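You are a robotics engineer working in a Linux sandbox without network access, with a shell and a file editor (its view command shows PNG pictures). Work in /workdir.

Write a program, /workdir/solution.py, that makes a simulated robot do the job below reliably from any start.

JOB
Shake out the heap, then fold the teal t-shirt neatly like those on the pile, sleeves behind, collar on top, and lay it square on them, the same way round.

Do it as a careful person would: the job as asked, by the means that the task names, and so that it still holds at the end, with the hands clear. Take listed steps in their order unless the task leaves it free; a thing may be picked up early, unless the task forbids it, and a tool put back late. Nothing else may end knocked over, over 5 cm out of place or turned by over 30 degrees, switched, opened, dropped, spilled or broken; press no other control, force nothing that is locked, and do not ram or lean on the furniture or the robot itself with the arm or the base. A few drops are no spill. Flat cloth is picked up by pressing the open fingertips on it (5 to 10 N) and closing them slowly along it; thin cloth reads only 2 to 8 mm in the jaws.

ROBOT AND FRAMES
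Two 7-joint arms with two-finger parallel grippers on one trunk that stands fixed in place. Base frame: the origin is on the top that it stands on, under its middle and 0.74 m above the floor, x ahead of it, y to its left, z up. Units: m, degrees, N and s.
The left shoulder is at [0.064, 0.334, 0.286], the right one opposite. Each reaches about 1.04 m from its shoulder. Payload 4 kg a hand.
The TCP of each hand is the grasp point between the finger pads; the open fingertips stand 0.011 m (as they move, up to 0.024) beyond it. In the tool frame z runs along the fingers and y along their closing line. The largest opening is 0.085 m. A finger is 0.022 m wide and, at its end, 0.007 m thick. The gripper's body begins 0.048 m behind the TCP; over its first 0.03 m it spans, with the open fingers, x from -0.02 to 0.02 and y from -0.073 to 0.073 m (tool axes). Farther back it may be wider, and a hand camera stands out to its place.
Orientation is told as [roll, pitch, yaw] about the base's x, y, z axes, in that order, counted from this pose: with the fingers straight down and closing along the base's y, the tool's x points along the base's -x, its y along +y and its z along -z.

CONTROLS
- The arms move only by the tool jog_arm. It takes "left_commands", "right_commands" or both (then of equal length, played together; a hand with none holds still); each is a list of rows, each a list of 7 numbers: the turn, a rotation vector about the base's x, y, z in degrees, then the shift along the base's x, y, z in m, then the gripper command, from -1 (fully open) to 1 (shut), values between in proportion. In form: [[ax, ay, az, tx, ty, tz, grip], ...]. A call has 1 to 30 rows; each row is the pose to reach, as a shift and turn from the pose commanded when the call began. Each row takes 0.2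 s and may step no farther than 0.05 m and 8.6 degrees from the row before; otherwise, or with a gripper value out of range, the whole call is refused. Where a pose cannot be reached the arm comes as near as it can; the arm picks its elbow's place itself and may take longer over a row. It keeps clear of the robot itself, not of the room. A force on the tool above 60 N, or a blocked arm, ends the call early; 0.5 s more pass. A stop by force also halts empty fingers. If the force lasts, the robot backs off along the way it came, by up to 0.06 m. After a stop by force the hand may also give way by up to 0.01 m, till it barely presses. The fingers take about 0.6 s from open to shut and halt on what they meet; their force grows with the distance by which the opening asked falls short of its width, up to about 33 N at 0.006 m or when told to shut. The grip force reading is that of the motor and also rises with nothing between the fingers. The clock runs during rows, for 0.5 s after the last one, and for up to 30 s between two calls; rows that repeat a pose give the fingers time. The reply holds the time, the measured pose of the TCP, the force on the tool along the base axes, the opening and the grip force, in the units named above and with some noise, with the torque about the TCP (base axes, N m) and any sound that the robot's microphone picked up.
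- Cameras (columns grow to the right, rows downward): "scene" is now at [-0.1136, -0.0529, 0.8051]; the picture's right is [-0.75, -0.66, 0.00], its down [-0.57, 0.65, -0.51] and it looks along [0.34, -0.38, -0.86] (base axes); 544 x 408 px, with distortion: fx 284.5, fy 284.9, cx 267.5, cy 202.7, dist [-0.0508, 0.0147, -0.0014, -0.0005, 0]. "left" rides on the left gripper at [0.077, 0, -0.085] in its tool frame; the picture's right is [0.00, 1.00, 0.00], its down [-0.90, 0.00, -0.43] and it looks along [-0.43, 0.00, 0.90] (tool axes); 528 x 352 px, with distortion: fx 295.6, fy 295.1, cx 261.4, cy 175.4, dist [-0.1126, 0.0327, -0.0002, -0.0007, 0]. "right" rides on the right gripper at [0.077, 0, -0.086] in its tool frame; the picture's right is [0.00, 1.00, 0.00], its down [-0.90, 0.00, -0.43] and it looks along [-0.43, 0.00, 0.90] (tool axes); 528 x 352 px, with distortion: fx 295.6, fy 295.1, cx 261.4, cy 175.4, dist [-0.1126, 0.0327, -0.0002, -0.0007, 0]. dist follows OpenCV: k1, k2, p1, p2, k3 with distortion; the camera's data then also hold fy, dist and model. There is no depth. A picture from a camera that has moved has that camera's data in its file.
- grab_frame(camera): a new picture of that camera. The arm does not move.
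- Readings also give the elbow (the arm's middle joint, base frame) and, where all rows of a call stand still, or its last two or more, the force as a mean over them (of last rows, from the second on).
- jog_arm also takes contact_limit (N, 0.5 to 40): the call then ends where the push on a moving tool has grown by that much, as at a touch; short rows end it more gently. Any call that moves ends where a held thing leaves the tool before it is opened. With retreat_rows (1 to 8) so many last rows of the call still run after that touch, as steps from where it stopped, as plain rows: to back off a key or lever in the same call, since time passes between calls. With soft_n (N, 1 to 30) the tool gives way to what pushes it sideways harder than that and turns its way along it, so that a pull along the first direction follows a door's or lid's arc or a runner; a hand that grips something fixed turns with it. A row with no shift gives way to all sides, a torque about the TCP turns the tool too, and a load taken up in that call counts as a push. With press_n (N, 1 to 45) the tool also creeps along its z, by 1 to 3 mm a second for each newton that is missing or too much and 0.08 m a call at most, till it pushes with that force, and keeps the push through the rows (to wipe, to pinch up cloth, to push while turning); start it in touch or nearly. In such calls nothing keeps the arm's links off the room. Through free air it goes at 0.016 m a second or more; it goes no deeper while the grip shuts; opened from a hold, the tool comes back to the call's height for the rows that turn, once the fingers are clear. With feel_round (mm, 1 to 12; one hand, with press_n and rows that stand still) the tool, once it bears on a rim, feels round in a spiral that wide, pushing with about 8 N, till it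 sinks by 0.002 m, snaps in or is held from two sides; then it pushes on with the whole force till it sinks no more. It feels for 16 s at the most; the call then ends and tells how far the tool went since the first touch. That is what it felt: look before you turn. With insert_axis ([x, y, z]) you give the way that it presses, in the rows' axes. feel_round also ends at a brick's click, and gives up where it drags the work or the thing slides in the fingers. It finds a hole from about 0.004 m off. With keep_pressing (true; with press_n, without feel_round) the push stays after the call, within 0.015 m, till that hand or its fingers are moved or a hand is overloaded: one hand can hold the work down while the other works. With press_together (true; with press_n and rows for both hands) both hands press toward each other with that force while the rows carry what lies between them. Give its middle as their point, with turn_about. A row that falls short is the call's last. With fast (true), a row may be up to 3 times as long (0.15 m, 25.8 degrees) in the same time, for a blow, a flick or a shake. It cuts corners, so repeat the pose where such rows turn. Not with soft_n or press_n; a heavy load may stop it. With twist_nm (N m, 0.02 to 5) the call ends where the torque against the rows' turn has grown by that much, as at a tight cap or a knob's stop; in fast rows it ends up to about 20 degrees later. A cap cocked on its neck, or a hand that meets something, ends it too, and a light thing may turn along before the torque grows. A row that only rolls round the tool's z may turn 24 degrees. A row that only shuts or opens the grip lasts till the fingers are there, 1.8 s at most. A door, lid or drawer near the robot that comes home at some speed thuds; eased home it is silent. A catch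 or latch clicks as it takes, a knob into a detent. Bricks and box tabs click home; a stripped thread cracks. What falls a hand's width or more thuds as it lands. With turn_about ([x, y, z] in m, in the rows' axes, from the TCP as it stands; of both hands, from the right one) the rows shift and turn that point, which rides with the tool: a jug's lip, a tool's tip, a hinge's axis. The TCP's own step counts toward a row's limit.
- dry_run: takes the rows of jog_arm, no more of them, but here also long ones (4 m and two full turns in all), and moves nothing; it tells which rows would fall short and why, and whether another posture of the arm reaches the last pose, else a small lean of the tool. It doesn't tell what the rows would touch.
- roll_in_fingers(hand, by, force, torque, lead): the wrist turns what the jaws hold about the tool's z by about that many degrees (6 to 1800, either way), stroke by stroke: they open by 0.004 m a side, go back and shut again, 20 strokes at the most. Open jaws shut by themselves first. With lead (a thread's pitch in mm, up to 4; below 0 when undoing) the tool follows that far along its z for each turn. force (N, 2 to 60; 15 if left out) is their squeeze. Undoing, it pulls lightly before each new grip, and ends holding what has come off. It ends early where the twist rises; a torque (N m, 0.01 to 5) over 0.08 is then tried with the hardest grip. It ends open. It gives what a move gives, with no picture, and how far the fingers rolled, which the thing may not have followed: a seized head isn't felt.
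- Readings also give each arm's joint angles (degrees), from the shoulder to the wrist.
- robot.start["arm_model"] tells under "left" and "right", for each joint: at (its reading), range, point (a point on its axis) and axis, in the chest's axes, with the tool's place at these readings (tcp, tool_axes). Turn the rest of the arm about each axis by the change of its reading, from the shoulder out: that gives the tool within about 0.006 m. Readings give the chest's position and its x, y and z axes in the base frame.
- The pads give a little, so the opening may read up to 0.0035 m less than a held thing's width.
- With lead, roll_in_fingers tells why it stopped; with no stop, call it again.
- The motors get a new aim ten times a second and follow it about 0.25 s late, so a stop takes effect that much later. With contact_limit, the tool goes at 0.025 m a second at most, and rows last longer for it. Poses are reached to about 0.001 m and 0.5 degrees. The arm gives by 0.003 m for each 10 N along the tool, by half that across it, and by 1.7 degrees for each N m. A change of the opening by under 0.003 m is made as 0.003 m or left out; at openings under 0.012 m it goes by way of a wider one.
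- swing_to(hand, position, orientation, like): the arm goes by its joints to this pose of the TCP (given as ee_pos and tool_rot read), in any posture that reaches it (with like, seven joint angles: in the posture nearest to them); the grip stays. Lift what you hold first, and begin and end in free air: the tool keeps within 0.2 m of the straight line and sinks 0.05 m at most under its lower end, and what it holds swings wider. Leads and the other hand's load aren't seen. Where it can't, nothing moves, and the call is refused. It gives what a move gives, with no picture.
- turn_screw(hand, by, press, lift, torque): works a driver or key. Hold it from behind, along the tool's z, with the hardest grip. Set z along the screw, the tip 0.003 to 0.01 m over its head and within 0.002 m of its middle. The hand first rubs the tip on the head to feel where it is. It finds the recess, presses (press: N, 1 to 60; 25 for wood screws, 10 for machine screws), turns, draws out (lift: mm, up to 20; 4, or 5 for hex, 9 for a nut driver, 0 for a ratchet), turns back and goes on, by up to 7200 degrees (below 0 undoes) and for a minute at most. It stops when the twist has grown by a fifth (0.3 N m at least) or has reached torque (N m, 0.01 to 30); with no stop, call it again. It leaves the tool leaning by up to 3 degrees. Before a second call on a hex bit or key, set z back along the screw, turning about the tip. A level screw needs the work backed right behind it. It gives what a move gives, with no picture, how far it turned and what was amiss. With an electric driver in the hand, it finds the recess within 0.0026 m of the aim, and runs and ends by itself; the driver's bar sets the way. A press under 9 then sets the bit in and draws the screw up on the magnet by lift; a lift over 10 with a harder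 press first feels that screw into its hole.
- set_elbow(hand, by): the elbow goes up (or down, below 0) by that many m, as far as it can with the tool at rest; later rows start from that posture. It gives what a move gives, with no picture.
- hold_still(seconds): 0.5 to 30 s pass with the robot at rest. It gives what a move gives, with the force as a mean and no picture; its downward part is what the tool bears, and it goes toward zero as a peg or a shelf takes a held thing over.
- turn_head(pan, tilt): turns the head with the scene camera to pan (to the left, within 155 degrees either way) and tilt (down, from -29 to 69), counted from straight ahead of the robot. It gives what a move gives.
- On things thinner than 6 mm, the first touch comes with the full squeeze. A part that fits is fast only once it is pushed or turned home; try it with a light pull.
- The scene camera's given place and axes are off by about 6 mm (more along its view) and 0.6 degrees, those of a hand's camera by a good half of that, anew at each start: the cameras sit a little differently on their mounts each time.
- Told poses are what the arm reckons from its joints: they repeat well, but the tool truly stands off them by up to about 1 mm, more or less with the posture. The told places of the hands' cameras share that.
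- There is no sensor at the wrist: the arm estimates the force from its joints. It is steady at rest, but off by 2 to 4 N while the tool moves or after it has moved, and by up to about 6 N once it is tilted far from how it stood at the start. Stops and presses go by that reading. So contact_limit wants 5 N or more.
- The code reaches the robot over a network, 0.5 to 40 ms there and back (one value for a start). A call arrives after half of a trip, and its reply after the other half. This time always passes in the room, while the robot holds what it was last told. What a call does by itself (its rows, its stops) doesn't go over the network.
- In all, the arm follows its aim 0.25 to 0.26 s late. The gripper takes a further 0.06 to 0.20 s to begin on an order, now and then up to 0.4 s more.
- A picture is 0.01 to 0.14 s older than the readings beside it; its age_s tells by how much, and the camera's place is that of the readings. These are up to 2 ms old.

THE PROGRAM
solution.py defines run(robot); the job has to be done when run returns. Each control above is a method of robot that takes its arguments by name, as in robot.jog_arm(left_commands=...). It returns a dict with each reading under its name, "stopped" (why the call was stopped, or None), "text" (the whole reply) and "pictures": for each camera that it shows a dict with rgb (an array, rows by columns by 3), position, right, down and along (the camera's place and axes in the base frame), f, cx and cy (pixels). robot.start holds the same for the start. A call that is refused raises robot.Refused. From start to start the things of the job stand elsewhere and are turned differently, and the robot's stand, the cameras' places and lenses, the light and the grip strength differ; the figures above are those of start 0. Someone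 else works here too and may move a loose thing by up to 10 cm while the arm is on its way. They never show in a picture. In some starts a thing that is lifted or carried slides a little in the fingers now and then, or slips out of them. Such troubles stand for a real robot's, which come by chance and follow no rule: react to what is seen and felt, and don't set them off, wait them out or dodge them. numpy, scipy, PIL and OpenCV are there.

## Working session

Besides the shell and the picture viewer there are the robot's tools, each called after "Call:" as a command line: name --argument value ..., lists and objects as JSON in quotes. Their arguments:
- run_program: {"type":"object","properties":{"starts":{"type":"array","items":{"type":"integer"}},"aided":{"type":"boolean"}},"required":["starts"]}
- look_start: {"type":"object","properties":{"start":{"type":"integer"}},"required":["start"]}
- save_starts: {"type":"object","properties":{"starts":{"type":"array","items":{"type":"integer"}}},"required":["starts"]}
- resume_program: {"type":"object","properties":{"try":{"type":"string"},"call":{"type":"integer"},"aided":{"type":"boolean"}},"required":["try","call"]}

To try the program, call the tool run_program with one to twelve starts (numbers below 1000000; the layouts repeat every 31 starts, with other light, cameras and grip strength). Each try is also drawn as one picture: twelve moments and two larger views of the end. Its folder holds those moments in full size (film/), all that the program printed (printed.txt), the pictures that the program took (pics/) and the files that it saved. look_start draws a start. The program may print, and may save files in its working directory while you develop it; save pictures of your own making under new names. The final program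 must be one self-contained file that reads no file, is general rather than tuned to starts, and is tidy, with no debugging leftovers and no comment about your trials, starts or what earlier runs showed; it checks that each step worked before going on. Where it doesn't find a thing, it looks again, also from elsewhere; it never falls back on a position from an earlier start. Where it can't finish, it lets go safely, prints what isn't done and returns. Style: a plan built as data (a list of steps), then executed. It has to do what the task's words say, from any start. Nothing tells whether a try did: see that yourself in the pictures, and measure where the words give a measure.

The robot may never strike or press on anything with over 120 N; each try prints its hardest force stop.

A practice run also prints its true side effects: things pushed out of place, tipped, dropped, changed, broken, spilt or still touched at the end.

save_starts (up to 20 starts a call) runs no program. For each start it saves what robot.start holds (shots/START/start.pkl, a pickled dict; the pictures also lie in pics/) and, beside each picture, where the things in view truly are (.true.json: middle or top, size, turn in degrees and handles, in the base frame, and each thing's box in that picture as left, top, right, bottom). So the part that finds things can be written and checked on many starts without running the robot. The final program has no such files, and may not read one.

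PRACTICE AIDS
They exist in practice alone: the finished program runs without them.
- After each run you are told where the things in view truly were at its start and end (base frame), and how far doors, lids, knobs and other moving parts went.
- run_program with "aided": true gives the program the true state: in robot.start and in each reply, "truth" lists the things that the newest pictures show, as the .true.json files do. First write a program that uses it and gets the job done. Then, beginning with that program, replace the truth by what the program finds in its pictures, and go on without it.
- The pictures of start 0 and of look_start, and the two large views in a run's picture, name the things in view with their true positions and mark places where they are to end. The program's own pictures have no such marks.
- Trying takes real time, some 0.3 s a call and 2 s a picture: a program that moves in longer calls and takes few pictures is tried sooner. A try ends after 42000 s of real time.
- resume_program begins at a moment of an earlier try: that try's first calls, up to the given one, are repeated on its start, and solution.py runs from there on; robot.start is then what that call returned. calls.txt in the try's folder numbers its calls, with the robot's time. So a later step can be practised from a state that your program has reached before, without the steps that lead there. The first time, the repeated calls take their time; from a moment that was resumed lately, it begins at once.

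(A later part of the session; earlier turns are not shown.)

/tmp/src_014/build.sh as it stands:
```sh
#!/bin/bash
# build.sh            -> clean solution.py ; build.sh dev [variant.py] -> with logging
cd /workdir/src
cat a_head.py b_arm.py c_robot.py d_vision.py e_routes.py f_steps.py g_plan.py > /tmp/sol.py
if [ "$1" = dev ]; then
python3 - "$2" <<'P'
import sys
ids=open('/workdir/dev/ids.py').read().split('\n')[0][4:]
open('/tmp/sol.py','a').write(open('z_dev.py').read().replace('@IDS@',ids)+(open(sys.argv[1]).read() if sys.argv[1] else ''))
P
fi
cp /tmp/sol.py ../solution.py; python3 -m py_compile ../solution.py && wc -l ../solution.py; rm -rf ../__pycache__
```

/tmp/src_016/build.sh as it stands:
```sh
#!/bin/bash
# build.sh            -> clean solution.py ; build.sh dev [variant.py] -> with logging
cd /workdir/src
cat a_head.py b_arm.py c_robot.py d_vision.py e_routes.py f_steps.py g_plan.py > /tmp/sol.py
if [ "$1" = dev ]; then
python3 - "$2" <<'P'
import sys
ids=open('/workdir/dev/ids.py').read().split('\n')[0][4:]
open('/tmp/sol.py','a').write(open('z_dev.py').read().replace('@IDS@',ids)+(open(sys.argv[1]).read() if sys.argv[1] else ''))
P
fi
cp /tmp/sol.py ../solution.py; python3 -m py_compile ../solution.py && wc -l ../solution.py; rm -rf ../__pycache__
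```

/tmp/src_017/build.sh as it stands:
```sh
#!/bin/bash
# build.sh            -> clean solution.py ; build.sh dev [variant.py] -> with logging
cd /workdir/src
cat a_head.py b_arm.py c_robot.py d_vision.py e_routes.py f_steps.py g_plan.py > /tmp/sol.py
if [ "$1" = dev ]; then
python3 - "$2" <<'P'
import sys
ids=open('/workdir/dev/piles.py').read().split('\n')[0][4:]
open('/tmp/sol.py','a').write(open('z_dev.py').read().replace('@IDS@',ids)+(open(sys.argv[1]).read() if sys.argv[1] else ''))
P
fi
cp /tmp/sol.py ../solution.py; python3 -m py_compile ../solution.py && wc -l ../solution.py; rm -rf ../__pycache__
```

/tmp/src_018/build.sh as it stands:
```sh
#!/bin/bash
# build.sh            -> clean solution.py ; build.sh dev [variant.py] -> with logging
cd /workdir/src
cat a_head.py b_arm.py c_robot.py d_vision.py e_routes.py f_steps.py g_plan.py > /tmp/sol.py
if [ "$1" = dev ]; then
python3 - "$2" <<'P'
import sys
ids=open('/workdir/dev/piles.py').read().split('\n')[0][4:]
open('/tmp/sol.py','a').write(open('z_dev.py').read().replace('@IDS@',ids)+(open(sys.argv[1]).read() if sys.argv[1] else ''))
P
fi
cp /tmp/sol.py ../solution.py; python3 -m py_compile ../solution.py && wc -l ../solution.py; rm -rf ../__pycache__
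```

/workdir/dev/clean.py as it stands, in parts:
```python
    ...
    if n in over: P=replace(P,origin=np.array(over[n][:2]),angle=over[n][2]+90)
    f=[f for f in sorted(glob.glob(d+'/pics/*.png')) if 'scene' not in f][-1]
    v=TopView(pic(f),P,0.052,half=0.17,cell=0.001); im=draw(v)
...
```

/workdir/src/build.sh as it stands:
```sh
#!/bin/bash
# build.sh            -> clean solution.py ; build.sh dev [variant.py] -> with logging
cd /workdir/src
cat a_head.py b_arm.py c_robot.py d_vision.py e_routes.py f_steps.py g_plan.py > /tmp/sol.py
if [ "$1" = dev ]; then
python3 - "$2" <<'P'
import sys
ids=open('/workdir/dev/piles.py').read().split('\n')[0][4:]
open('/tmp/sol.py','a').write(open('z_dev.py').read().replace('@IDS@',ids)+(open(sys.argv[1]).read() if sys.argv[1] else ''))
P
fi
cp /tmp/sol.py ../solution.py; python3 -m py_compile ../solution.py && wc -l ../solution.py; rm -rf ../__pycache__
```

```bash
cd /workdir/src; export PYTHONPATH=.:../dev:$PYTHONPATH; sed -i "s/if 'scene' not in f\]\[-1\]/if 'scene' not in f]; f=[g for g in f[-4:] if pic(g).position[2]>0.33][-1]/" ../dev/clean.py; python3 ../dev/clean.py '051_*'; python3 ../dev/ends.py '051_*' '040_*' '038_*' '037_*' | sort
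```

```text
807 L 1 size 226 x 191  beyond pile: fold   6 collar  -9 left  -1 right   3  out of own side  4  4 turn -0.5
808 L 2 size 226 x 185  beyond pile: fold -11 collar   6 left   2 right  -4  out of own side  7  5 turn 2.5
809 L 3 size 229 x 189  beyond pile: fold   1 collar  -2 left  -4 right   4  out of own side  3  5 turn 0.5
810 L 4 size 222 x 193  beyond pile: fold  -5 collar  -1 left   3 right   3  out of own side  2  3 turn 2.0
812 L 6 size 239 x 201  beyond pile: fold  18 collar  -7 left  -3 right  15  out of own side  9  6 turn 0.0
817 L11 size 229 x 186  beyond pile: fold   5 collar  -5 left  -0 right  -2  out of own side  2  4 turn -1.0
820 L14 size 235 x 187  beyond pile: fold   3 collar   5 left   2 right  -5  out of own side  4  3 turn -2.0
822 L16 size 232 x 193  beyond pile: fold  14 collar -10 left  -3 right   7  out of own side  4  3 turn -1.0
824 L18 size 237 x 188  beyond pile: fold   1 collar   8 left  -4 right   3  out of own side  5  7 turn -1.0
825 L19 size 221 x 214  beyond pile: fold  -3 collar  -5 left  16 right   9  out of own side 11  9 turn -1.0
827 L21 size 230 x 184  beyond pile: fold -10 collar   8 left   5 right  -1  out of own side  6  5 turn 4.5
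832 L26 size 222 x 185  beyond pile: fold   2 collar -10 left   2 right  -6  out of own side  2  3 turn 0.0
B 037_652 L 1 pile 222 188 strip 400 w 3.5 2.7 len 236 pr 144 | s -118 116 pr 130 sh 106  -90 fold  78  -86 aside  20 turn  6
B 037_654 L 3 pile 219 184 strip 398 w 3.1 4.0 len 233 pr 135 | s -106 118 pr 128 sh  86 -102 fold  78  -88 aside  -8 turn -4
B 037_667 L16 pile 219 185 strip 405 w 2.7 2.7 len 233 pr 120 | s -122 102 pr 104 sh  98  -86 fold  87  -80 aside   2 turn  1
B 037_669 L18 pile 217 183 strip 400 w 3.7 3.7 len 231 pr 135 | s -112 119 pr 132 sh  86  -86 fold  85  -78 aside  -4 turn -6
B 037_677 L26 pile 220 187 strip 407 w 3.2 4.8 len 236 pr 144 | s -118 117 pr 144 sh  98  -90 fold  88  -82 aside   8 turn -3
B 038_684 L 2 pile 220 187 strip 407 w 4.1 3.3 len 234 pr 135 | s -102 115 pr 124 sh  88 -110 fold  84  -87 aside -10 turn -6
B 038_686 L 4 pile 218 182 strip 401 w 3.2 3.2 len 235 pr 133 | s -116 110 pr 128 sh  86  -84 fold  78  -88 aside   0 turn  3
B 038_693 L11 pile 220 185 strip 413 w 3.6 2.7 len 234 pr 141 | s -118 110 pr 128 sh  94  -86 fold  96  -80 aside  20 turn  6
B 040_745 L 1 pile 222 187 strip 399 w 3.1 2.3 len 244 pr 138 | s -116 114 pr 135 sh  86 -108 fold  94  -86 aside -20 turn -11
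B 040_748 L 4 pile 215 181 strip 404 w 4.0 3.6 len 229 pr 129 | s -110 111 pr 119 sh  90  -88 fold  76  -82 aside  -6 turn  0
B 040_755 L11 pile 219 185 strip 403 w 3.2 3.5 len 236 pr 134 | s -126 103 pr 130 sh  92 -100 fold  92  -84 aside -12 turn -8
B 040_760 L16 pile 222 188 strip 393 w 2.9 2.4 len 239 pr 136 | s -134 104 pr 126 sh  88 -104 fold  82  -92 aside  -8 turn -5
B 040_762 L18 pile 218 183 strip 407 w 3.5 3.2 len 232 pr 138 | s -115 109 pr 132 sh  86  -86 fold  84  -79 aside   3 turn -8
B 051_807 L 1 pile 224 188 strip 409 w 2.5 2.8 len 240 pr 144 | s -114 116 pr 126 sh 100 -104 fold  90  -87 aside  -0 turn -1
B 051_808 L 2 pile 218 186 strip 408 w 3.2 6.8 len 232 pr 133 | s -104 117 pr 118 sh  94  -88 fold  80  -87 aside  10 turn  3
B 051_809 L 3 pile 217 183 strip 407 w 3.1 4.4 len 239 pr 127 | s -114 109 pr 122 sh  90  -94 fold  84  -87 aside   0 turn -4
B 051_810 L 4 pile 221 186 strip 426 w 3.0 2.3 len 235 pr 152 | s -104 130 pr 140 sh  96  -92 fold  84  -83 aside   2 turn  0
B 051_812 L 6 pile 220 186 strip 411 w 3.1 2.4 len 242 pr 129 | s -132 102 pr 127 sh  92 -104 fold  78  -96 aside  -7 turn -3
B 051_817 L11 pile 221 187 strip 407 w 3.2 4.0 len 235 pr 141 | s -108 116 pr 126 sh  96  -88 fold  92  -80 aside   1 turn -3
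B 051_822 L16 pile 223 189 strip 401 w 3.5 3.2 len 237 pr 141 | s -122 105 pr 124 sh  88 -102 fold  82  -96 aside -10 turn -5
B 051_824 L18 pile 219 184 strip 410 w 4.0 4.3 len 233 pr 137 | s -112 124 pr 124 sh  86  -98 fold  78  -88 aside -12 turn -4
B 051_827 L21 pile 215 181 strip 398 w 4.3 6.5 len 229 pr 144 | s -100 122 pr 134 sh  96  -84 fold  78  -92 aside   4 turn  1
B 051_832 L26 pile 217 183 strip 406 w 2.7 4.0 len 231 pr 129 | s -116 102 pr 120 sh  94  -86 fold  92  -82 aside  14 turn  3
B~ 23 [ 219.  185.  406.    3.    3.  235.  136. -115.  114.  127.   92.  -90.   84.  -86.    0.   -3.] 
B~ sd [ 2.  2.  7.  0.  1.  4.  7.  9.  7.  8.  5.  8.  6.  5. 10.  4.]
D 038_696 L14 pile 217 184 strip 438 w 4.2 4.2 len 237 pr 147 | s -114 109 pr 129 sh  90  -90 fold  82  -82 aside   6 turn  2
D 040_758 L14 pile 217 184 strip 439 w 3.2 2.4 len 230 pr 143 | s -106 121 pr 132 sh  90  -86 fold  80  -84 aside   0 turn  0
D 051_820 L14 pile 221 187 strip 443 w 1.9 2.7 len 235 pr 139 | s -112 117 pr 128 sh  92  -90 fold  90  -80 aside   2 turn -3
D~ 3 [ 217.  184.  439.    3.    3.  235.  143. -112.  117.  129.   90.  -90.   82.  -82.    2.    0.] 
D~ sd [2. 1. 2. 1. 1. 3. 3. 3. 5. 2. 1. 2. 4. 2. 2. 2.]
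F 037_656 L 5 pile 220 184 strip 445 w 2.5 4.0 len 235 pr 140 | s -120 108 pr 127 sh  94  -98 fold  80  -90 aside  -7 turn  0
F 037_659 L 8 pile 220 184 strip 444 w 4.1 7.7 len 229 pr 161 | s -112 126 pr 151 sh  98  -98 fold  82  -88 aside  -6 turn  0
F 037_664 L13 pile 218 183 strip 435 w 4.1 4.1 len 230 pr 137 | s -112 111 pr 118 sh 116  -86 fold  85  -82 aside  11 turn  5
F 037_668 L17 pile 218 185 strip 438 w 3.1 3.5 len 238 pr 146 | s -120 115 pr 132 sh 108  -94 fold  90  -83 aside  12 turn  1
F 038_689 L 7 pile 218 182 strip 440 w 2.7 3.9 len 234 pr 133 | s -124 107 pr 125 sh 106  -86 fold  84  -88 aside   6 turn  6
F 038_691 L 9 pile 215 180 strip 433 w 3.5 3.1 len 232 pr 138 | s -112 110 pr 120 sh 104  -90 fold  92  -80 aside  12 turn  2
F 038_692 L10 pile 216 180 strip 441 w 2.3 3.9 len 234 pr 135 | s -120 102 pr 118 sh  88  -92 fold  78  -88 aside   4 turn  3
F 038_694 L12 pile 216 182 strip 437 w 2.4 4.8 len 234 pr 139 | s -118 113 pr 128 sh 100  -90 fold  78  -84 aside  -2 turn  1
F 038_697 L15 pile 221 187 strip 446 w 2.8 3.8 len 242 pr 147 | s -129 109 pr 137 sh 110  -98 fold  87  -92 aside   0 turn  1
F 038_702 L20 pile 219 187 strip 446 w 2.8 3.6 len 227 pr 135 | s -104 118 pr 121 sh  86  -96 fold  82  -88 aside -10 turn  0
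F 038_704 L22 pile 222 187 strip 436 w 3.2 4.0 len 240 pr 146 | s -120 112 pr 130 sh 100  -98 fold  84  -91 aside  -0 turn  2
F 040_751 L 7 pile 219 184 strip 442 w 4.5 4.8 len 249 pr 159 | s -120 121 pr 146 sh  92  -96 fold  80  -90 aside  -4 turn  0
F 040_753 L 9 pile 219 184 strip 437 w 3.6 3.2 len 237 pr 144 | s -110 127 pr 136 sh 102  -86 fold  96  -80 aside   6 turn -4
F 040_757 L13 pile 216 180 strip 437 w 3.5 5.6 len 233 pr 140 | s -116 111 pr 126 sh  98  -88 fold  79  -86 aside  -0 turn  4
F 040_769 L25 pile 219 184 strip 441 w 3.1 4.3 len 238 pr 139 | s -124 111 pr 132 sh  92  -88 fold  82  -84 aside  -2 turn -1
F~ 15 [ 219.  184.  440.    3.    4.  234.  140. -120.  111.  128.  100.  -92.   82.  -88.    0.    1.] 
F~ sd [2. 2. 4. 1. 1. 6. 8. 6. 7. 9. 8. 5. 5. 4. 7. 2.]
K 037_651 L 0 pile 214 183 strip 447 w 3.2 2.3 len 224 pr 124 | s -120 105 pr 118 sh  84  -98 fold  82  -80 aside  -8 turn -6
K 037_679 L28 pile 219 187 strip 437 w 3.2 2.5 len 233 pr 137 | s -110 111 pr 124 sh  86  -98 fold  78  -90 aside -10 turn -2
K 038_712 L30 pile 221 186 strip 443 w 3.6 3.6 len 240 pr 144 | s -120 115 pr 132 sh  96  -88 fold  94  -80 aside  10 turn -2
K 040_759 L15 pile 218 185 strip 436 w 3.6 4.4 len 239 pr 146 | s -116 118 pr 140 sh  86 -100 fold  80  -86 aside  -0 turn -1
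K 040_763 L19 pile 216 183 strip 450 w 4.0 2.0 len 236 pr 136 | s -106 111 pr 118 sh  96 -104 fold  94  -78 aside  12 turn -2
K 051_825 L19 pile 215 183 strip 444 w 4.4 4.1 len 225 pr 130 | s -104 109 pr 116 sh 106 -102 fold  88  -78 aside  10 turn  0
K~ 6 [ 217.  184.  444.    4.    3.  234.  136. -113.  111.  121.   91.  -99.   85.  -80.    5.   -2.] 
K~ sd [3. 2. 5. 0. 1. 6. 8. 6. 4. 9. 8. 5. 6. 4. 9. 2.]
```

View /workdir/pics/v.png

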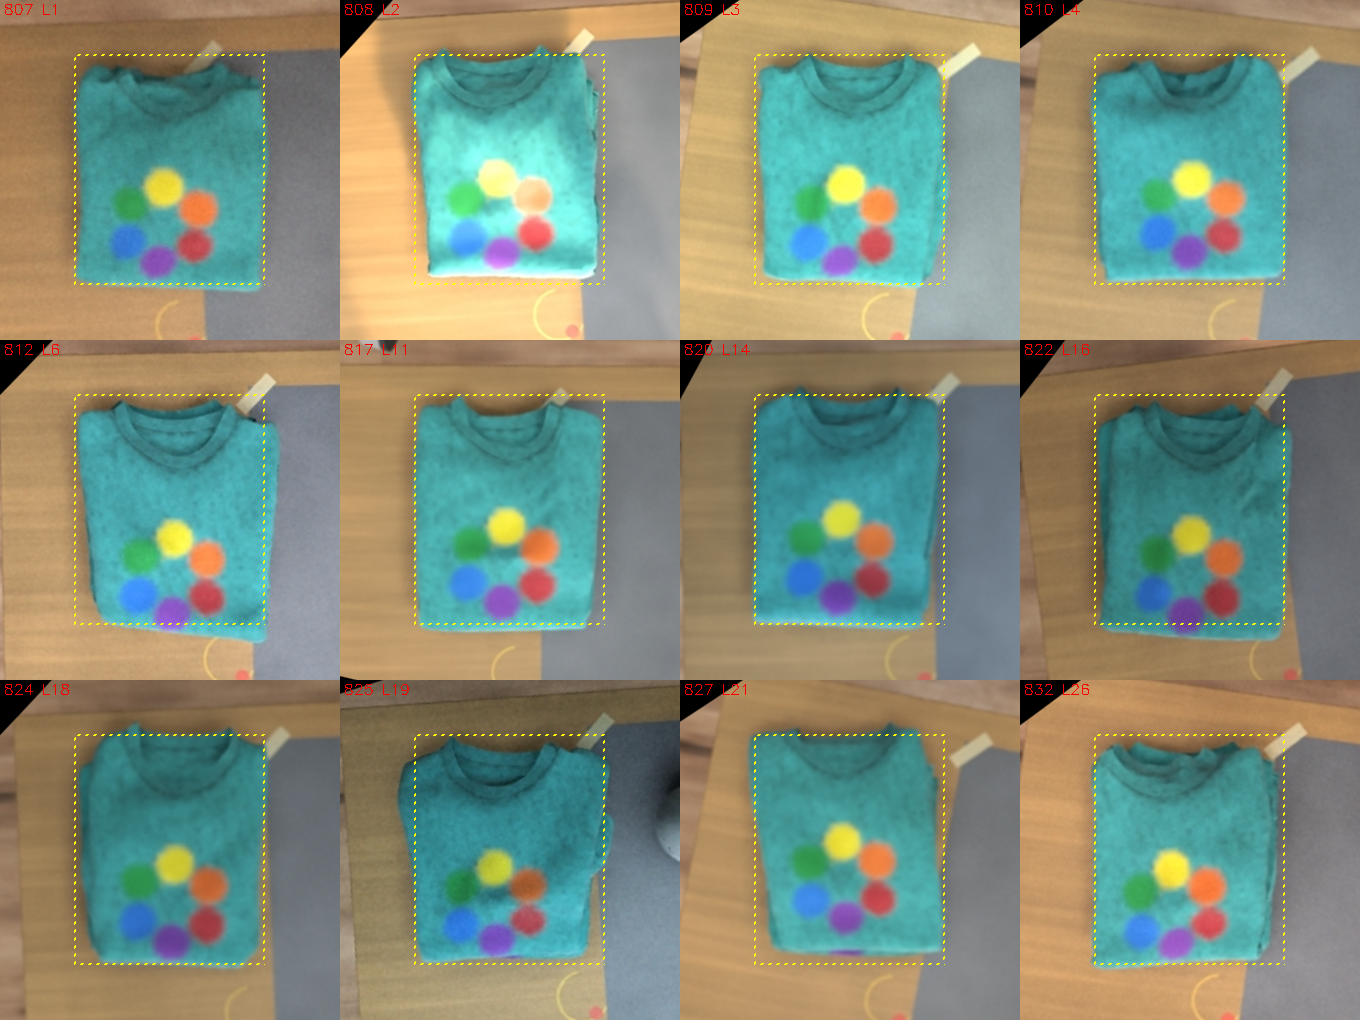

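```bash
cd /workdir/src; ./build.sh; awk 'length>120{print FILENAME": "FNR}' ../solution.py; python3 -m pyflakes ../solution.py 2>/dev/null; grep -n -i -E "open\(|pickle|truth|debug|imwrite|start [0-9]|layout" ../solution.py; rm -rf __pycache__; cp -r ../src ../old/ctx23a; cp ../solution.py ../old/ctx23a/; diff ../old/ctx22a/solution.py ../solution.py
```

```text
1939 ../solution.py
554c554,555
<             if not touched or before - height < 0.006:
---
>             self.work_fingers([hand], [0.0], rise=0.025)
>             if not touched or abs(before - height) < 0.006:
557c558
<         return min(before, height + 0.002) if touched else 0.0
---
>         return min(before, height) if touched else 0.0
607c608,609
< NECKLINE = np.array([(0, 0.009), (0.025, 0.007), (0.047, 0), (0.058, 0.009), (0.085, 0.021)])   # out, down
---
> NECKLINES = np.array([[(0, 0.009), (0.025, 0.007), (0.047, 0), (0.058, 0.009), (0.085, 0.021)],     # out, down
>                       [(0, 0.018), (0.02, 0.014), (0.038, 0), (0.05, 0.003), (0.085, 0.018)]])
807c809
<     """The middle of a flat shirt's collar: where its upper edge best follows a neckline."""
---
>     """The middle of a flat shirt's collar: where its upper edge follows a neckline, well between the sleeves."""
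811c813
<     necklines = [np.interp(np.abs(across) / wider, *NECKLINE.T) + slant * across
---
>     necklines = [np.interp(np.abs(across) / wider, *line.T) + slant * across for line in NECKLINES
815c817,819
<     return flat.at(s.min(), middles[misfit.mean(-1).min(0).argmin()])
---
>     sleeves = t[s < s.min() + 0.2]
>     aside = middles - (sleeves.min() + sleeves.max()) / 2
>     return flat.at(s.min(), middles[(misfit.mean(-1).min(0) + 0.5 * aside ** 2).argmin()])
1021a1026,1030
>     def from_sleeve_tips(self, shift=0.04):
>         """Lays that put the hem in the same place when the shirt hangs at its full length."""
>         lay = replace(self, frame=Frame(self.frame.at(shift), self.frame.angle), drop=SHAKEN_DROP[0])
>         return [lay, replace(lay, run=self.run - shift, cost=self.cost + 2)]
> 
1129c1138
< SHAKEN_HEM = mirrored([(0.042, 0.152)])
---
> SHAKEN_HEM = mirrored([(0.028, 0.152)])
1265c1274
<         hem = places.points(mirrored([(0.04, 0.16), (0.04, 0.08), (0.04, 0.0)])[:-1])
---
>         hem = places.points(np.linspace(*SHAKEN_HEM, 5))
1268,1269c1277,1278
<         places.cost += (ramp(pile.outside(hem), 0.09, 0.045).sum(-1)
<                         + ramp(table.outside(hem), -0.06, 0.0).sum(-1)
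---
>         places.cost += (ramp(pile.outside(hem), 0.085, 0.045).sum(-1)
>                         + 2 * ramp(table.outside(hem), -0.05, -0.01).sum(-1)
1682c1691
<             lays = ([replace(self.shaken_lays[near], drop=SHAKEN_DROP[0])] for near in (face_up, not face_up))
---
>             lays = (self.shaken_lays[near].from_sleeve_tips() for near in (face_up, not face_up))
```

Call:
run_program --starts '[838,839,842,846,849,852,853,854,856,859,863,865]'

```text
start 838: the program ran to its end; ended at 388 s after 141 calls; force stops 0; side effects: none; picture: runs/052_start838/film.png
truly, at the start (base frame, m): teal t-shirt middle [0.184, 0.133, 0.031], its own corners (two of the hem, then the upper outer ends) [[0.118, 0.176, 0.001], [0.181, 0.139, 0.002], [0.162, 0.022, 0.001], [0.188, 0.226, 0.001]], the middle of its top edge [0.236, 0.062, 0.005], 20% lying open; folded teal t-shirt middle [0.359, -0.109, 0.031], turned -137.0 degrees; folded teal t-shirt middle [0.35, -0.116, 0.01], turned -140.0 degrees
truly, at the end (base frame, m): teal t-shirt middle [0.348, -0.094, 0.057], its own corners (two of the hem, then the upper outer ends) [[0.4, -0.13, 0.055], [0.376, -0.154, 0.05], [0.351, -0.12, 0.056], [0.375, -0.108, 0.072]], the middle of its top edge [0.43, -0.171, 0.043], 27% lying open

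start 839: the program ran to its end; ended at 388 s after 140 calls; force stops 0; side effects: none; picture: runs/052_start839/film.png
truly, at the start (base frame, m): teal t-shirt middle [0.195, 0.06, 0.031], its own corners (two of the hem, then the upper outer ends) [[0.121, 0.085, 0.001], [0.191, 0.065, 0.002], [0.202, -0.053, 0.001], [0.176, 0.151, 0.001]], the middle of its top edge [0.263, 0.005, 0.005], 21% lying open; folded teal t-shirt middle [0.382, -0.15, 0.031], turned -138.0 degrees; folded teal t-shirt middle [0.372, -0.157, 0.01], turned -140.0 degrees
truly, at the end (base frame, m): teal t-shirt middle [0.372, -0.137, 0.057], its own corners (two of the hem, then the upper outer ends) [[0.429, -0.187, 0.052], [0.422, -0.202, 0.052], [0.336, -0.184, 0.05], [0.369, -0.162, 0.076]], the middle of its top edge [0.44, -0.221, 0.043], 26% lying open; folded teal t-shirt middle [0.382, -0.15, 0.031], turned -138.0 degrees

start 842: the program ran to its end; ended at 429 s after 151 calls; force stops 0; side effects: none; picture: runs/052_start842/film.png
truly, at the start (base frame, m): teal t-shirt middle [0.587, 0.054, 0.031], its own corners (two of the hem, then the upper outer ends) [[0.573, 0.13, 0.001], [0.589, 0.059, 0.002], [0.491, -0.006, 0.001], [0.657, 0.114, 0.001]], the middle of its top edge [0.571, -0.033, 0.005], 21% lying open; folded teal t-shirt middle [0.596, -0.239, 0.031], turned 180.0 degrees; folded teal t-shirt middle [0.586, -0.238, 0.01], turned 177.0 degrees
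truly, at the end (base frame, m): teal t-shirt middle [0.603, -0.218, 0.056], its own corners (two of the hem, then the upper outer ends) [[0.654, -0.29, 0.048], [0.582, -0.268, 0.057], [0.571, -0.25, 0.051], [0.626, -0.238, 0.06]], the middle of its top edge [0.606, -0.333, 0.043], 28% lying open; folded teal t-shirt middle [0.596, -0.239, 0.031], turned 180.0 degrees; folded teal t-shirt middle [0.586, -0.238, 0.01], turned 177.0 degrees

start 846: the program ran to its end; ended at 371 s after 136 calls; force stops 0; side effects: none; picture: runs/052_start846/film.png
truly, at the start (base frame, m): teal t-shirt middle [0.508, 0.061, 0.031], its own corners (two of the hem, then the upper outer ends) [[0.5, 0.138, 0.001], [0.511, 0.066, 0.002], [0.407, 0.009, 0.001], [0.583, 0.115, 0.001]], the middle of its top edge [0.485, -0.024, 0.005], 21% lying open; folded teal t-shirt middle [0.451, -0.222, 0.031], turned -165.0 degrees; folded teal t-shirt middle [0.449, -0.224, 0.01], turned -168.0 degrees
truly, at the end (base frame, m): teal t-shirt middle [0.455, -0.209, 0.057], its own corners (two of the hem, then the upper outer ends) [[0.494, -0.263, 0.054], [0.419, -0.274, 0.048], [0.449, -0.241, 0.053], [0.43, -0.279, 0.059]], the middle of its top edge [0.492, -0.325, 0.043], 28% lying open; folded teal t-shirt middle [0.451, -0.222, 0.031], turned -165.0 degrees; folded teal t-shirt middle [0.448, -0.224, 0.01], turned -168.0 degrees

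start 849: the program ran to its end; ended at 387 s after 139 calls; force stops 0; side effects: none; picture: runs/052_start849/film.png
truly, at the start (base frame, m): teal t-shirt middle [0.617, 0.063, 0.031], its own corners (two of the hem, then the upper outer ends) [[0.613, 0.141, 0.001], [0.62, 0.068, 0.002], [0.513, 0.017, 0.001], [0.695, 0.114, 0.001]], the middle of its top edge [0.589, -0.02, 0.005], 21% lying open; folded teal t-shirt middle [0.519, -0.213, 0.031], turned -177.0 degrees; folded teal t-shirt middle [0.511, -0.213, 0.01], turned -180.0 degrees
truly, at the end (base frame, m): teal t-shirt middle [0.517, -0.205, 0.055], its own corners (two of the hem, then the upper outer ends) [[0.596, -0.261, 0.047], [0.461, -0.273, 0.055], [0.526, -0.248, 0.055], [0.48, -0.263, 0.069]], the middle of its top edge [0.53, -0.329, 0.04], 31% lying open; folded teal t-shirt middle [0.519, -0.213, 0.031], turned -177.0 degrees; folded teal t-shirt middle [0.511, -0.213, 0.01], turned -180.0 degrees

start 852: the program ran to its end; ended at 431 s after 147 calls; force stops 0; side effects: none; picture: runs/052_start852/film.png
truly, at the start (base frame, m): teal t-shirt middle [0.524, -0.39, 0.031], its own corners (two of the hem, then the upper outer ends) [[0.562, -0.321, 0.001], [0.529, -0.387, 0.002], [0.412, -0.375, 0.001], [0.617, -0.388, 0.001]], the middle of its top edge [0.457, -0.446, 0.005], 20% lying open; folded teal t-shirt middle [0.26, -0.516, 0.031], turned 147.0 degrees; folded teal t-shirt middle [0.257, -0.516, 0.01], turned 144.0 degrees
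truly, at the end (base frame, m): teal t-shirt middle [0.277, -0.508, 0.056], its own corners (two of the hem, then the upper outer ends) [[0.285, -0.596, 0.048], [0.224, -0.524, 0.05], [0.251, -0.524, 0.047], [0.298, -0.559, 0.057]], the middle of its top edge [0.236, -0.616, 0.045], 28% lying open; folded teal t-shirt middle [0.273, -0.518, 0.031], turned 153.0 degrees; folded teal t-shirt middle [0.27, -0.513, 0.01], turned 152.0 degrees

start 853: the program ran to its end; ended at 429 s after 159 calls; force stops 0; side effects: none; picture: runs/052_start853/film.png
truly, at the start (base frame, m): teal t-shirt middle [0.142, 0.108, 0.031], its own corners (two of the hem, then the upper outer ends) [[0.086, 0.162, 0.001], [0.141, 0.114, 0.002], [0.099, 0.003, 0.001], [0.164, 0.198, 0.001]], the middle of its top edge [0.179, 0.028, 0.005], 20% lying open; folded teal t-shirt middle [0.372, -0.097, 0.031], turned -142.0 degrees; folded teal t-shirt middle [0.36, -0.106, 0.01], turned -145.0 degrees
truly, at the end (base frame, m): teal t-shirt middle [0.366, -0.085, 0.06], its own corners (two of the hem, then the upper outer ends) [[0.408, -0.13, 0.051], [0.339, -0.141, 0.066], [0.325, -0.111, 0.067], [0.381, -0.09, 0.058]], the middle of its top edge [0.43, -0.177, 0.046], 25% lying open

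start 854: the program ran to its end; ended at 401 s after 139 calls; force stops 0; side effects: none; picture: runs/052_start854/film.png
truly, at the start (base frame, m): teal t-shirt middle [0.523, 0.077, 0.031], its own corners (two of the hem, then the upper outer ends) [[0.525, 0.155, 0.001], [0.526, 0.082, 0.002], [0.416, 0.038, 0.001], [0.604, 0.122, 0.001]], the middle of its top edge [0.489, -0.004, 0.005], 20% lying open; folded teal t-shirt middle [0.503, -0.241, 0.031], turned 176.0 degrees; folded teal t-shirt middle [0.49, -0.239, 0.01], turned 173.0 degrees
truly, at the end (base frame, m): teal t-shirt middle [0.496, -0.228, 0.055], its own corners (two of the hem, then the upper outer ends) [[0.539, -0.305, 0.046], [0.468, -0.277, 0.048], [0.483, -0.249, 0.056], [0.468, -0.303, 0.061]], the middle of its top edge [0.476, -0.336, 0.043], 29% lying open; folded teal t-shirt middle [0.503, -0.241, 0.031], turned 176.0 degrees; folded teal t-shirt middle [0.491, -0.239, 0.01], turned 173.0 degrees

start 856: the program ran to its end; ended at 383 s after 136 calls; force stops 0; side effects: none; picture: runs/052_start856/film.png
truly, at the start (base frame, m): teal t-shirt middle [0.424, -0.28, 0.031], its own corners (two of the hem, then the upper outer ends) [[0.483, -0.229, 0.001], [0.429, -0.279, 0.002], [0.323, -0.228, 0.001], [0.512, -0.309, 0.001]], the middle of its top edge [0.341, -0.31, 0.005], 20% lying open; folded teal t-shirt middle [0.223, -0.47, 0.031], turned 131.0 degrees; folded teal t-shirt middle [0.216, -0.46, 0.01], turned 128.0 degrees
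truly, at the end (base frame, m): teal t-shirt middle [0.228, -0.453, 0.057], its own corners (two of the hem, then the upper outer ends) [[0.189, -0.514, 0.048], [0.16, -0.46, 0.053], [0.217, -0.458, 0.051], [0.214, -0.474, 0.065]], the middle of its top edge [0.133, -0.525, 0.044], 27% lying open; folded teal t-shirt middle [0.223, -0.47, 0.031], turned 131.0 degrees; folded teal t-shirt middle [0.216, -0.46, 0.01], turned 128.0 degrees

start 859: the program ran to its end; ended at 383 s after 141 calls; force stops 0; side effects: none; picture: runs/052_start859/film.png
truly, at the start (base frame, m): teal t-shirt middle [0.607, 0.056, 0.031], its own corners (two of the hem, then the upper outer ends) [[0.61, 0.134, 0.001], [0.61, 0.061, 0.002], [0.5, 0.018, 0.001], [0.688, 0.1, 0.001]], the middle of its top edge [0.572, -0.025, 0.005], 20% lying open; folded teal t-shirt middle [0.459, -0.221, 0.031], turned -172.0 degrees; folded teal t-shirt middle [0.456, -0.223, 0.01], turned -175.0 degrees
truly, at the end (base frame, m): teal t-shirt middle [0.447, -0.208, 0.057], its own corners (two of the hem, then the upper outer ends) [[0.488, -0.289, 0.049], [0.423, -0.26, 0.052], [0.428, -0.237, 0.054], [0.415, -0.272, 0.058]], the middle of its top edge [0.468, -0.321, 0.043], 28% lying open; folded teal t-shirt middle [0.459, -0.221, 0.031], turned -172.0 degrees; folded teal t-shirt middle [0.456, -0.223, 0.01], turned -175.0 degrees

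start 863: the program ran to its end; ended at 379 s after 136 calls; force stops 0; side effects: none; picture: runs/052_start863/film.png
truly, at the start (base frame, m): teal t-shirt middle [0.157, 0.122, 0.031], its own corners (two of the hem, then the upper outer ends) [[0.12, 0.19, 0.001], [0.157, 0.128, 0.002], [0.084, 0.035, 0.001], [0.205, 0.201, 0.001]], the middle of its top edge [0.168, 0.034, 0.005], 20% lying open; folded teal t-shirt middle [0.349, -0.104, 0.031], turned -127.0 degrees; folded teal t-shirt middle [0.348, -0.108, 0.01], turned -130.0 degrees
truly, at the end (base frame, m): teal t-shirt middle [0.35, -0.095, 0.057], its own corners (two of the hem, then the upper outer ends) [[0.402, -0.125, 0.056], [0.382, -0.156, 0.048], [0.345, -0.149, 0.055], [0.391, -0.104, 0.054]], the middle of its top edge [0.446, -0.159, 0.046], 27% lying open

start 865: the program ran to its end; ended at 405 s after 146 calls; force stops 0; side effects: none; picture: runs/052_start865/film.png
truly, at the start (base frame, m): teal t-shirt middle [0.52, -0.374, 0.031], its own corners (two of the hem, then the upper outer ends) [[0.541, -0.299, 0.001], [0.524, -0.37, 0.002], [0.407, -0.385, 0.001], [0.61, -0.351, 0.001]], the middle of its top edge [0.467, -0.444, 0.005], 21% lying open; folded teal t-shirt middle [0.286, -0.557, 0.031], turned 138.0 degrees; folded teal t-shirt middle [0.281, -0.553, 0.01], turned 136.0 degrees
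truly, at the end (base frame, m): teal t-shirt middle [0.291, -0.541, 0.057], its own corners (two of the hem, then the upper outer ends) [[0.288, -0.638, 0.049], [0.225, -0.57, 0.052], [0.267, -0.538, 0.047], [0.272, -0.571, 0.063]], the middle of its top edge [0.222, -0.622, 0.048], 28% lying open; folded teal t-shirt middle [0.286, -0.557, 0.031], turned 138.0 degrees; folded teal t-shirt middle [0.281, -0.553, 0.01], turned 136.0 degrees
```

```bash
cd /workdir/src; export PYTHONPATH=.:../dev:$PYTHONPATH; wc -c ../runs/052_*/printed.txt | tail -13; python3 ../dev/clean.py '052_*' 852=0.273,-0.518,153
```

```text
0 ../runs/052_start838/printed.txt
0 ../runs/052_start839/printed.txt
0 ../runs/052_start842/printed.txt
0 ../runs/052_start846/printed.txt
0 ../runs/052_start849/printed.txt
0 ../runs/052_start852/printed.txt
0 ../runs/052_start853/printed.txt
0 ../runs/052_start854/printed.txt
0 ../runs/052_start856/printed.txt
0 ../runs/052_start859/printed.txt
0 ../runs/052_start863/printed.txt
0 ../runs/052_start865/printed.txt
0 total
838 L 1 size 232 x 195  beyond pile: fold  14 collar  -6 left  14 right  -8  out of own side  8  7 turn 2.5
839 L 2 size 222 x 182  beyond pile: fold   2 collar  -8 left   1 right  -6  out of own side  3  4 turn -1.5
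842 L 5 size 237 x 203  beyond pile: fold  17 collar  -3 left  19 right  -7  out of own side  8  9 turn 5.0
846 L 9 size 228 x 190  beyond pile: fold   1 collar   1 left   3 right   0  out of own side  5  8 turn 2.0
849 L12 size 243 x 207  beyond pile: fold  10 collar   5 left  12 right   5  out of own side 11  6 turn 0.5
852 L15 size 234 x 195  beyond pile: fold   4 collar   2 left  -1 right   7  out of own side  2 10 turn 1.0
853 L16 size 219 x 178  beyond pile: fold  -7 collar  -2 left  -2 right  -4  out of own side  4  1 turn -3.0
854 L17 size 233 x 203  beyond pile: fold   4 collar  -0 left   2 right  12  out of own side  9  7 turn 0.5
856 L19 size 223 x 192  beyond pile: fold   5 collar  -8 left -10 right  13  out of own side  5  6 turn -2.5
859 L22 size 237 x 197  beyond pile: fold   9 collar  -1 left  -7 right  15  out of own side  6  7 turn -0.5
863 L26 size 229 x 189  beyond pile: fold  -3 collar   3 left   7 right  -7  out of own side  5  5 turn 1.0
865 L28 size 222 x 195  beyond pile: fold   4 collar -11 left   3 right   3  out of own side  5  4 turn -1.0
```

View /workdir/pics/v.png

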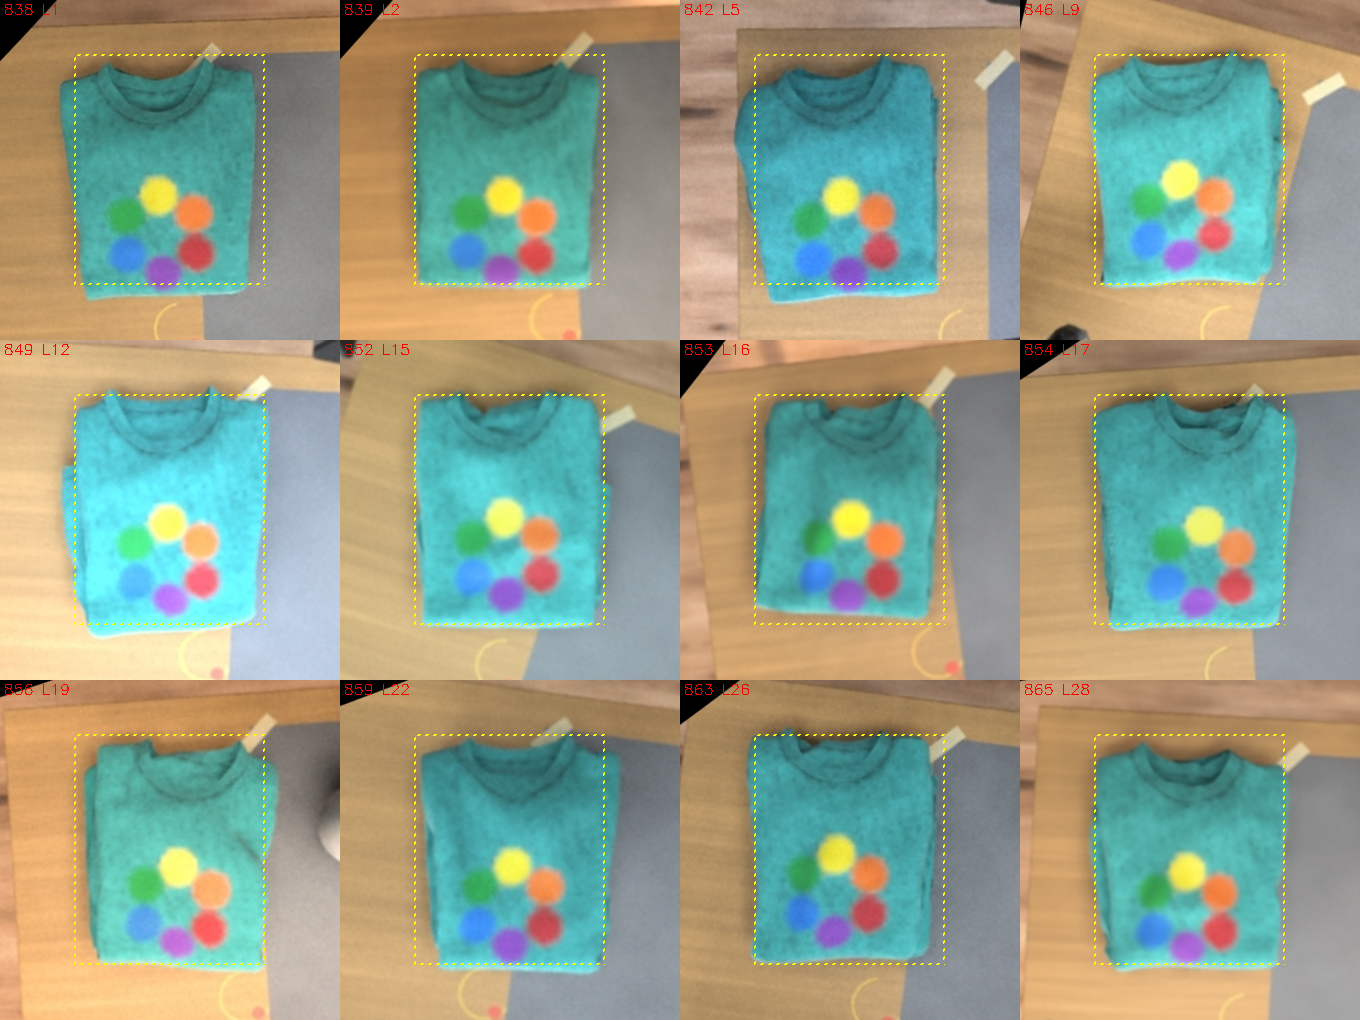

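```bash
cd /workdir; cmp solution.py old/ctx23a/solution.py && echo same
```

```text
same
```

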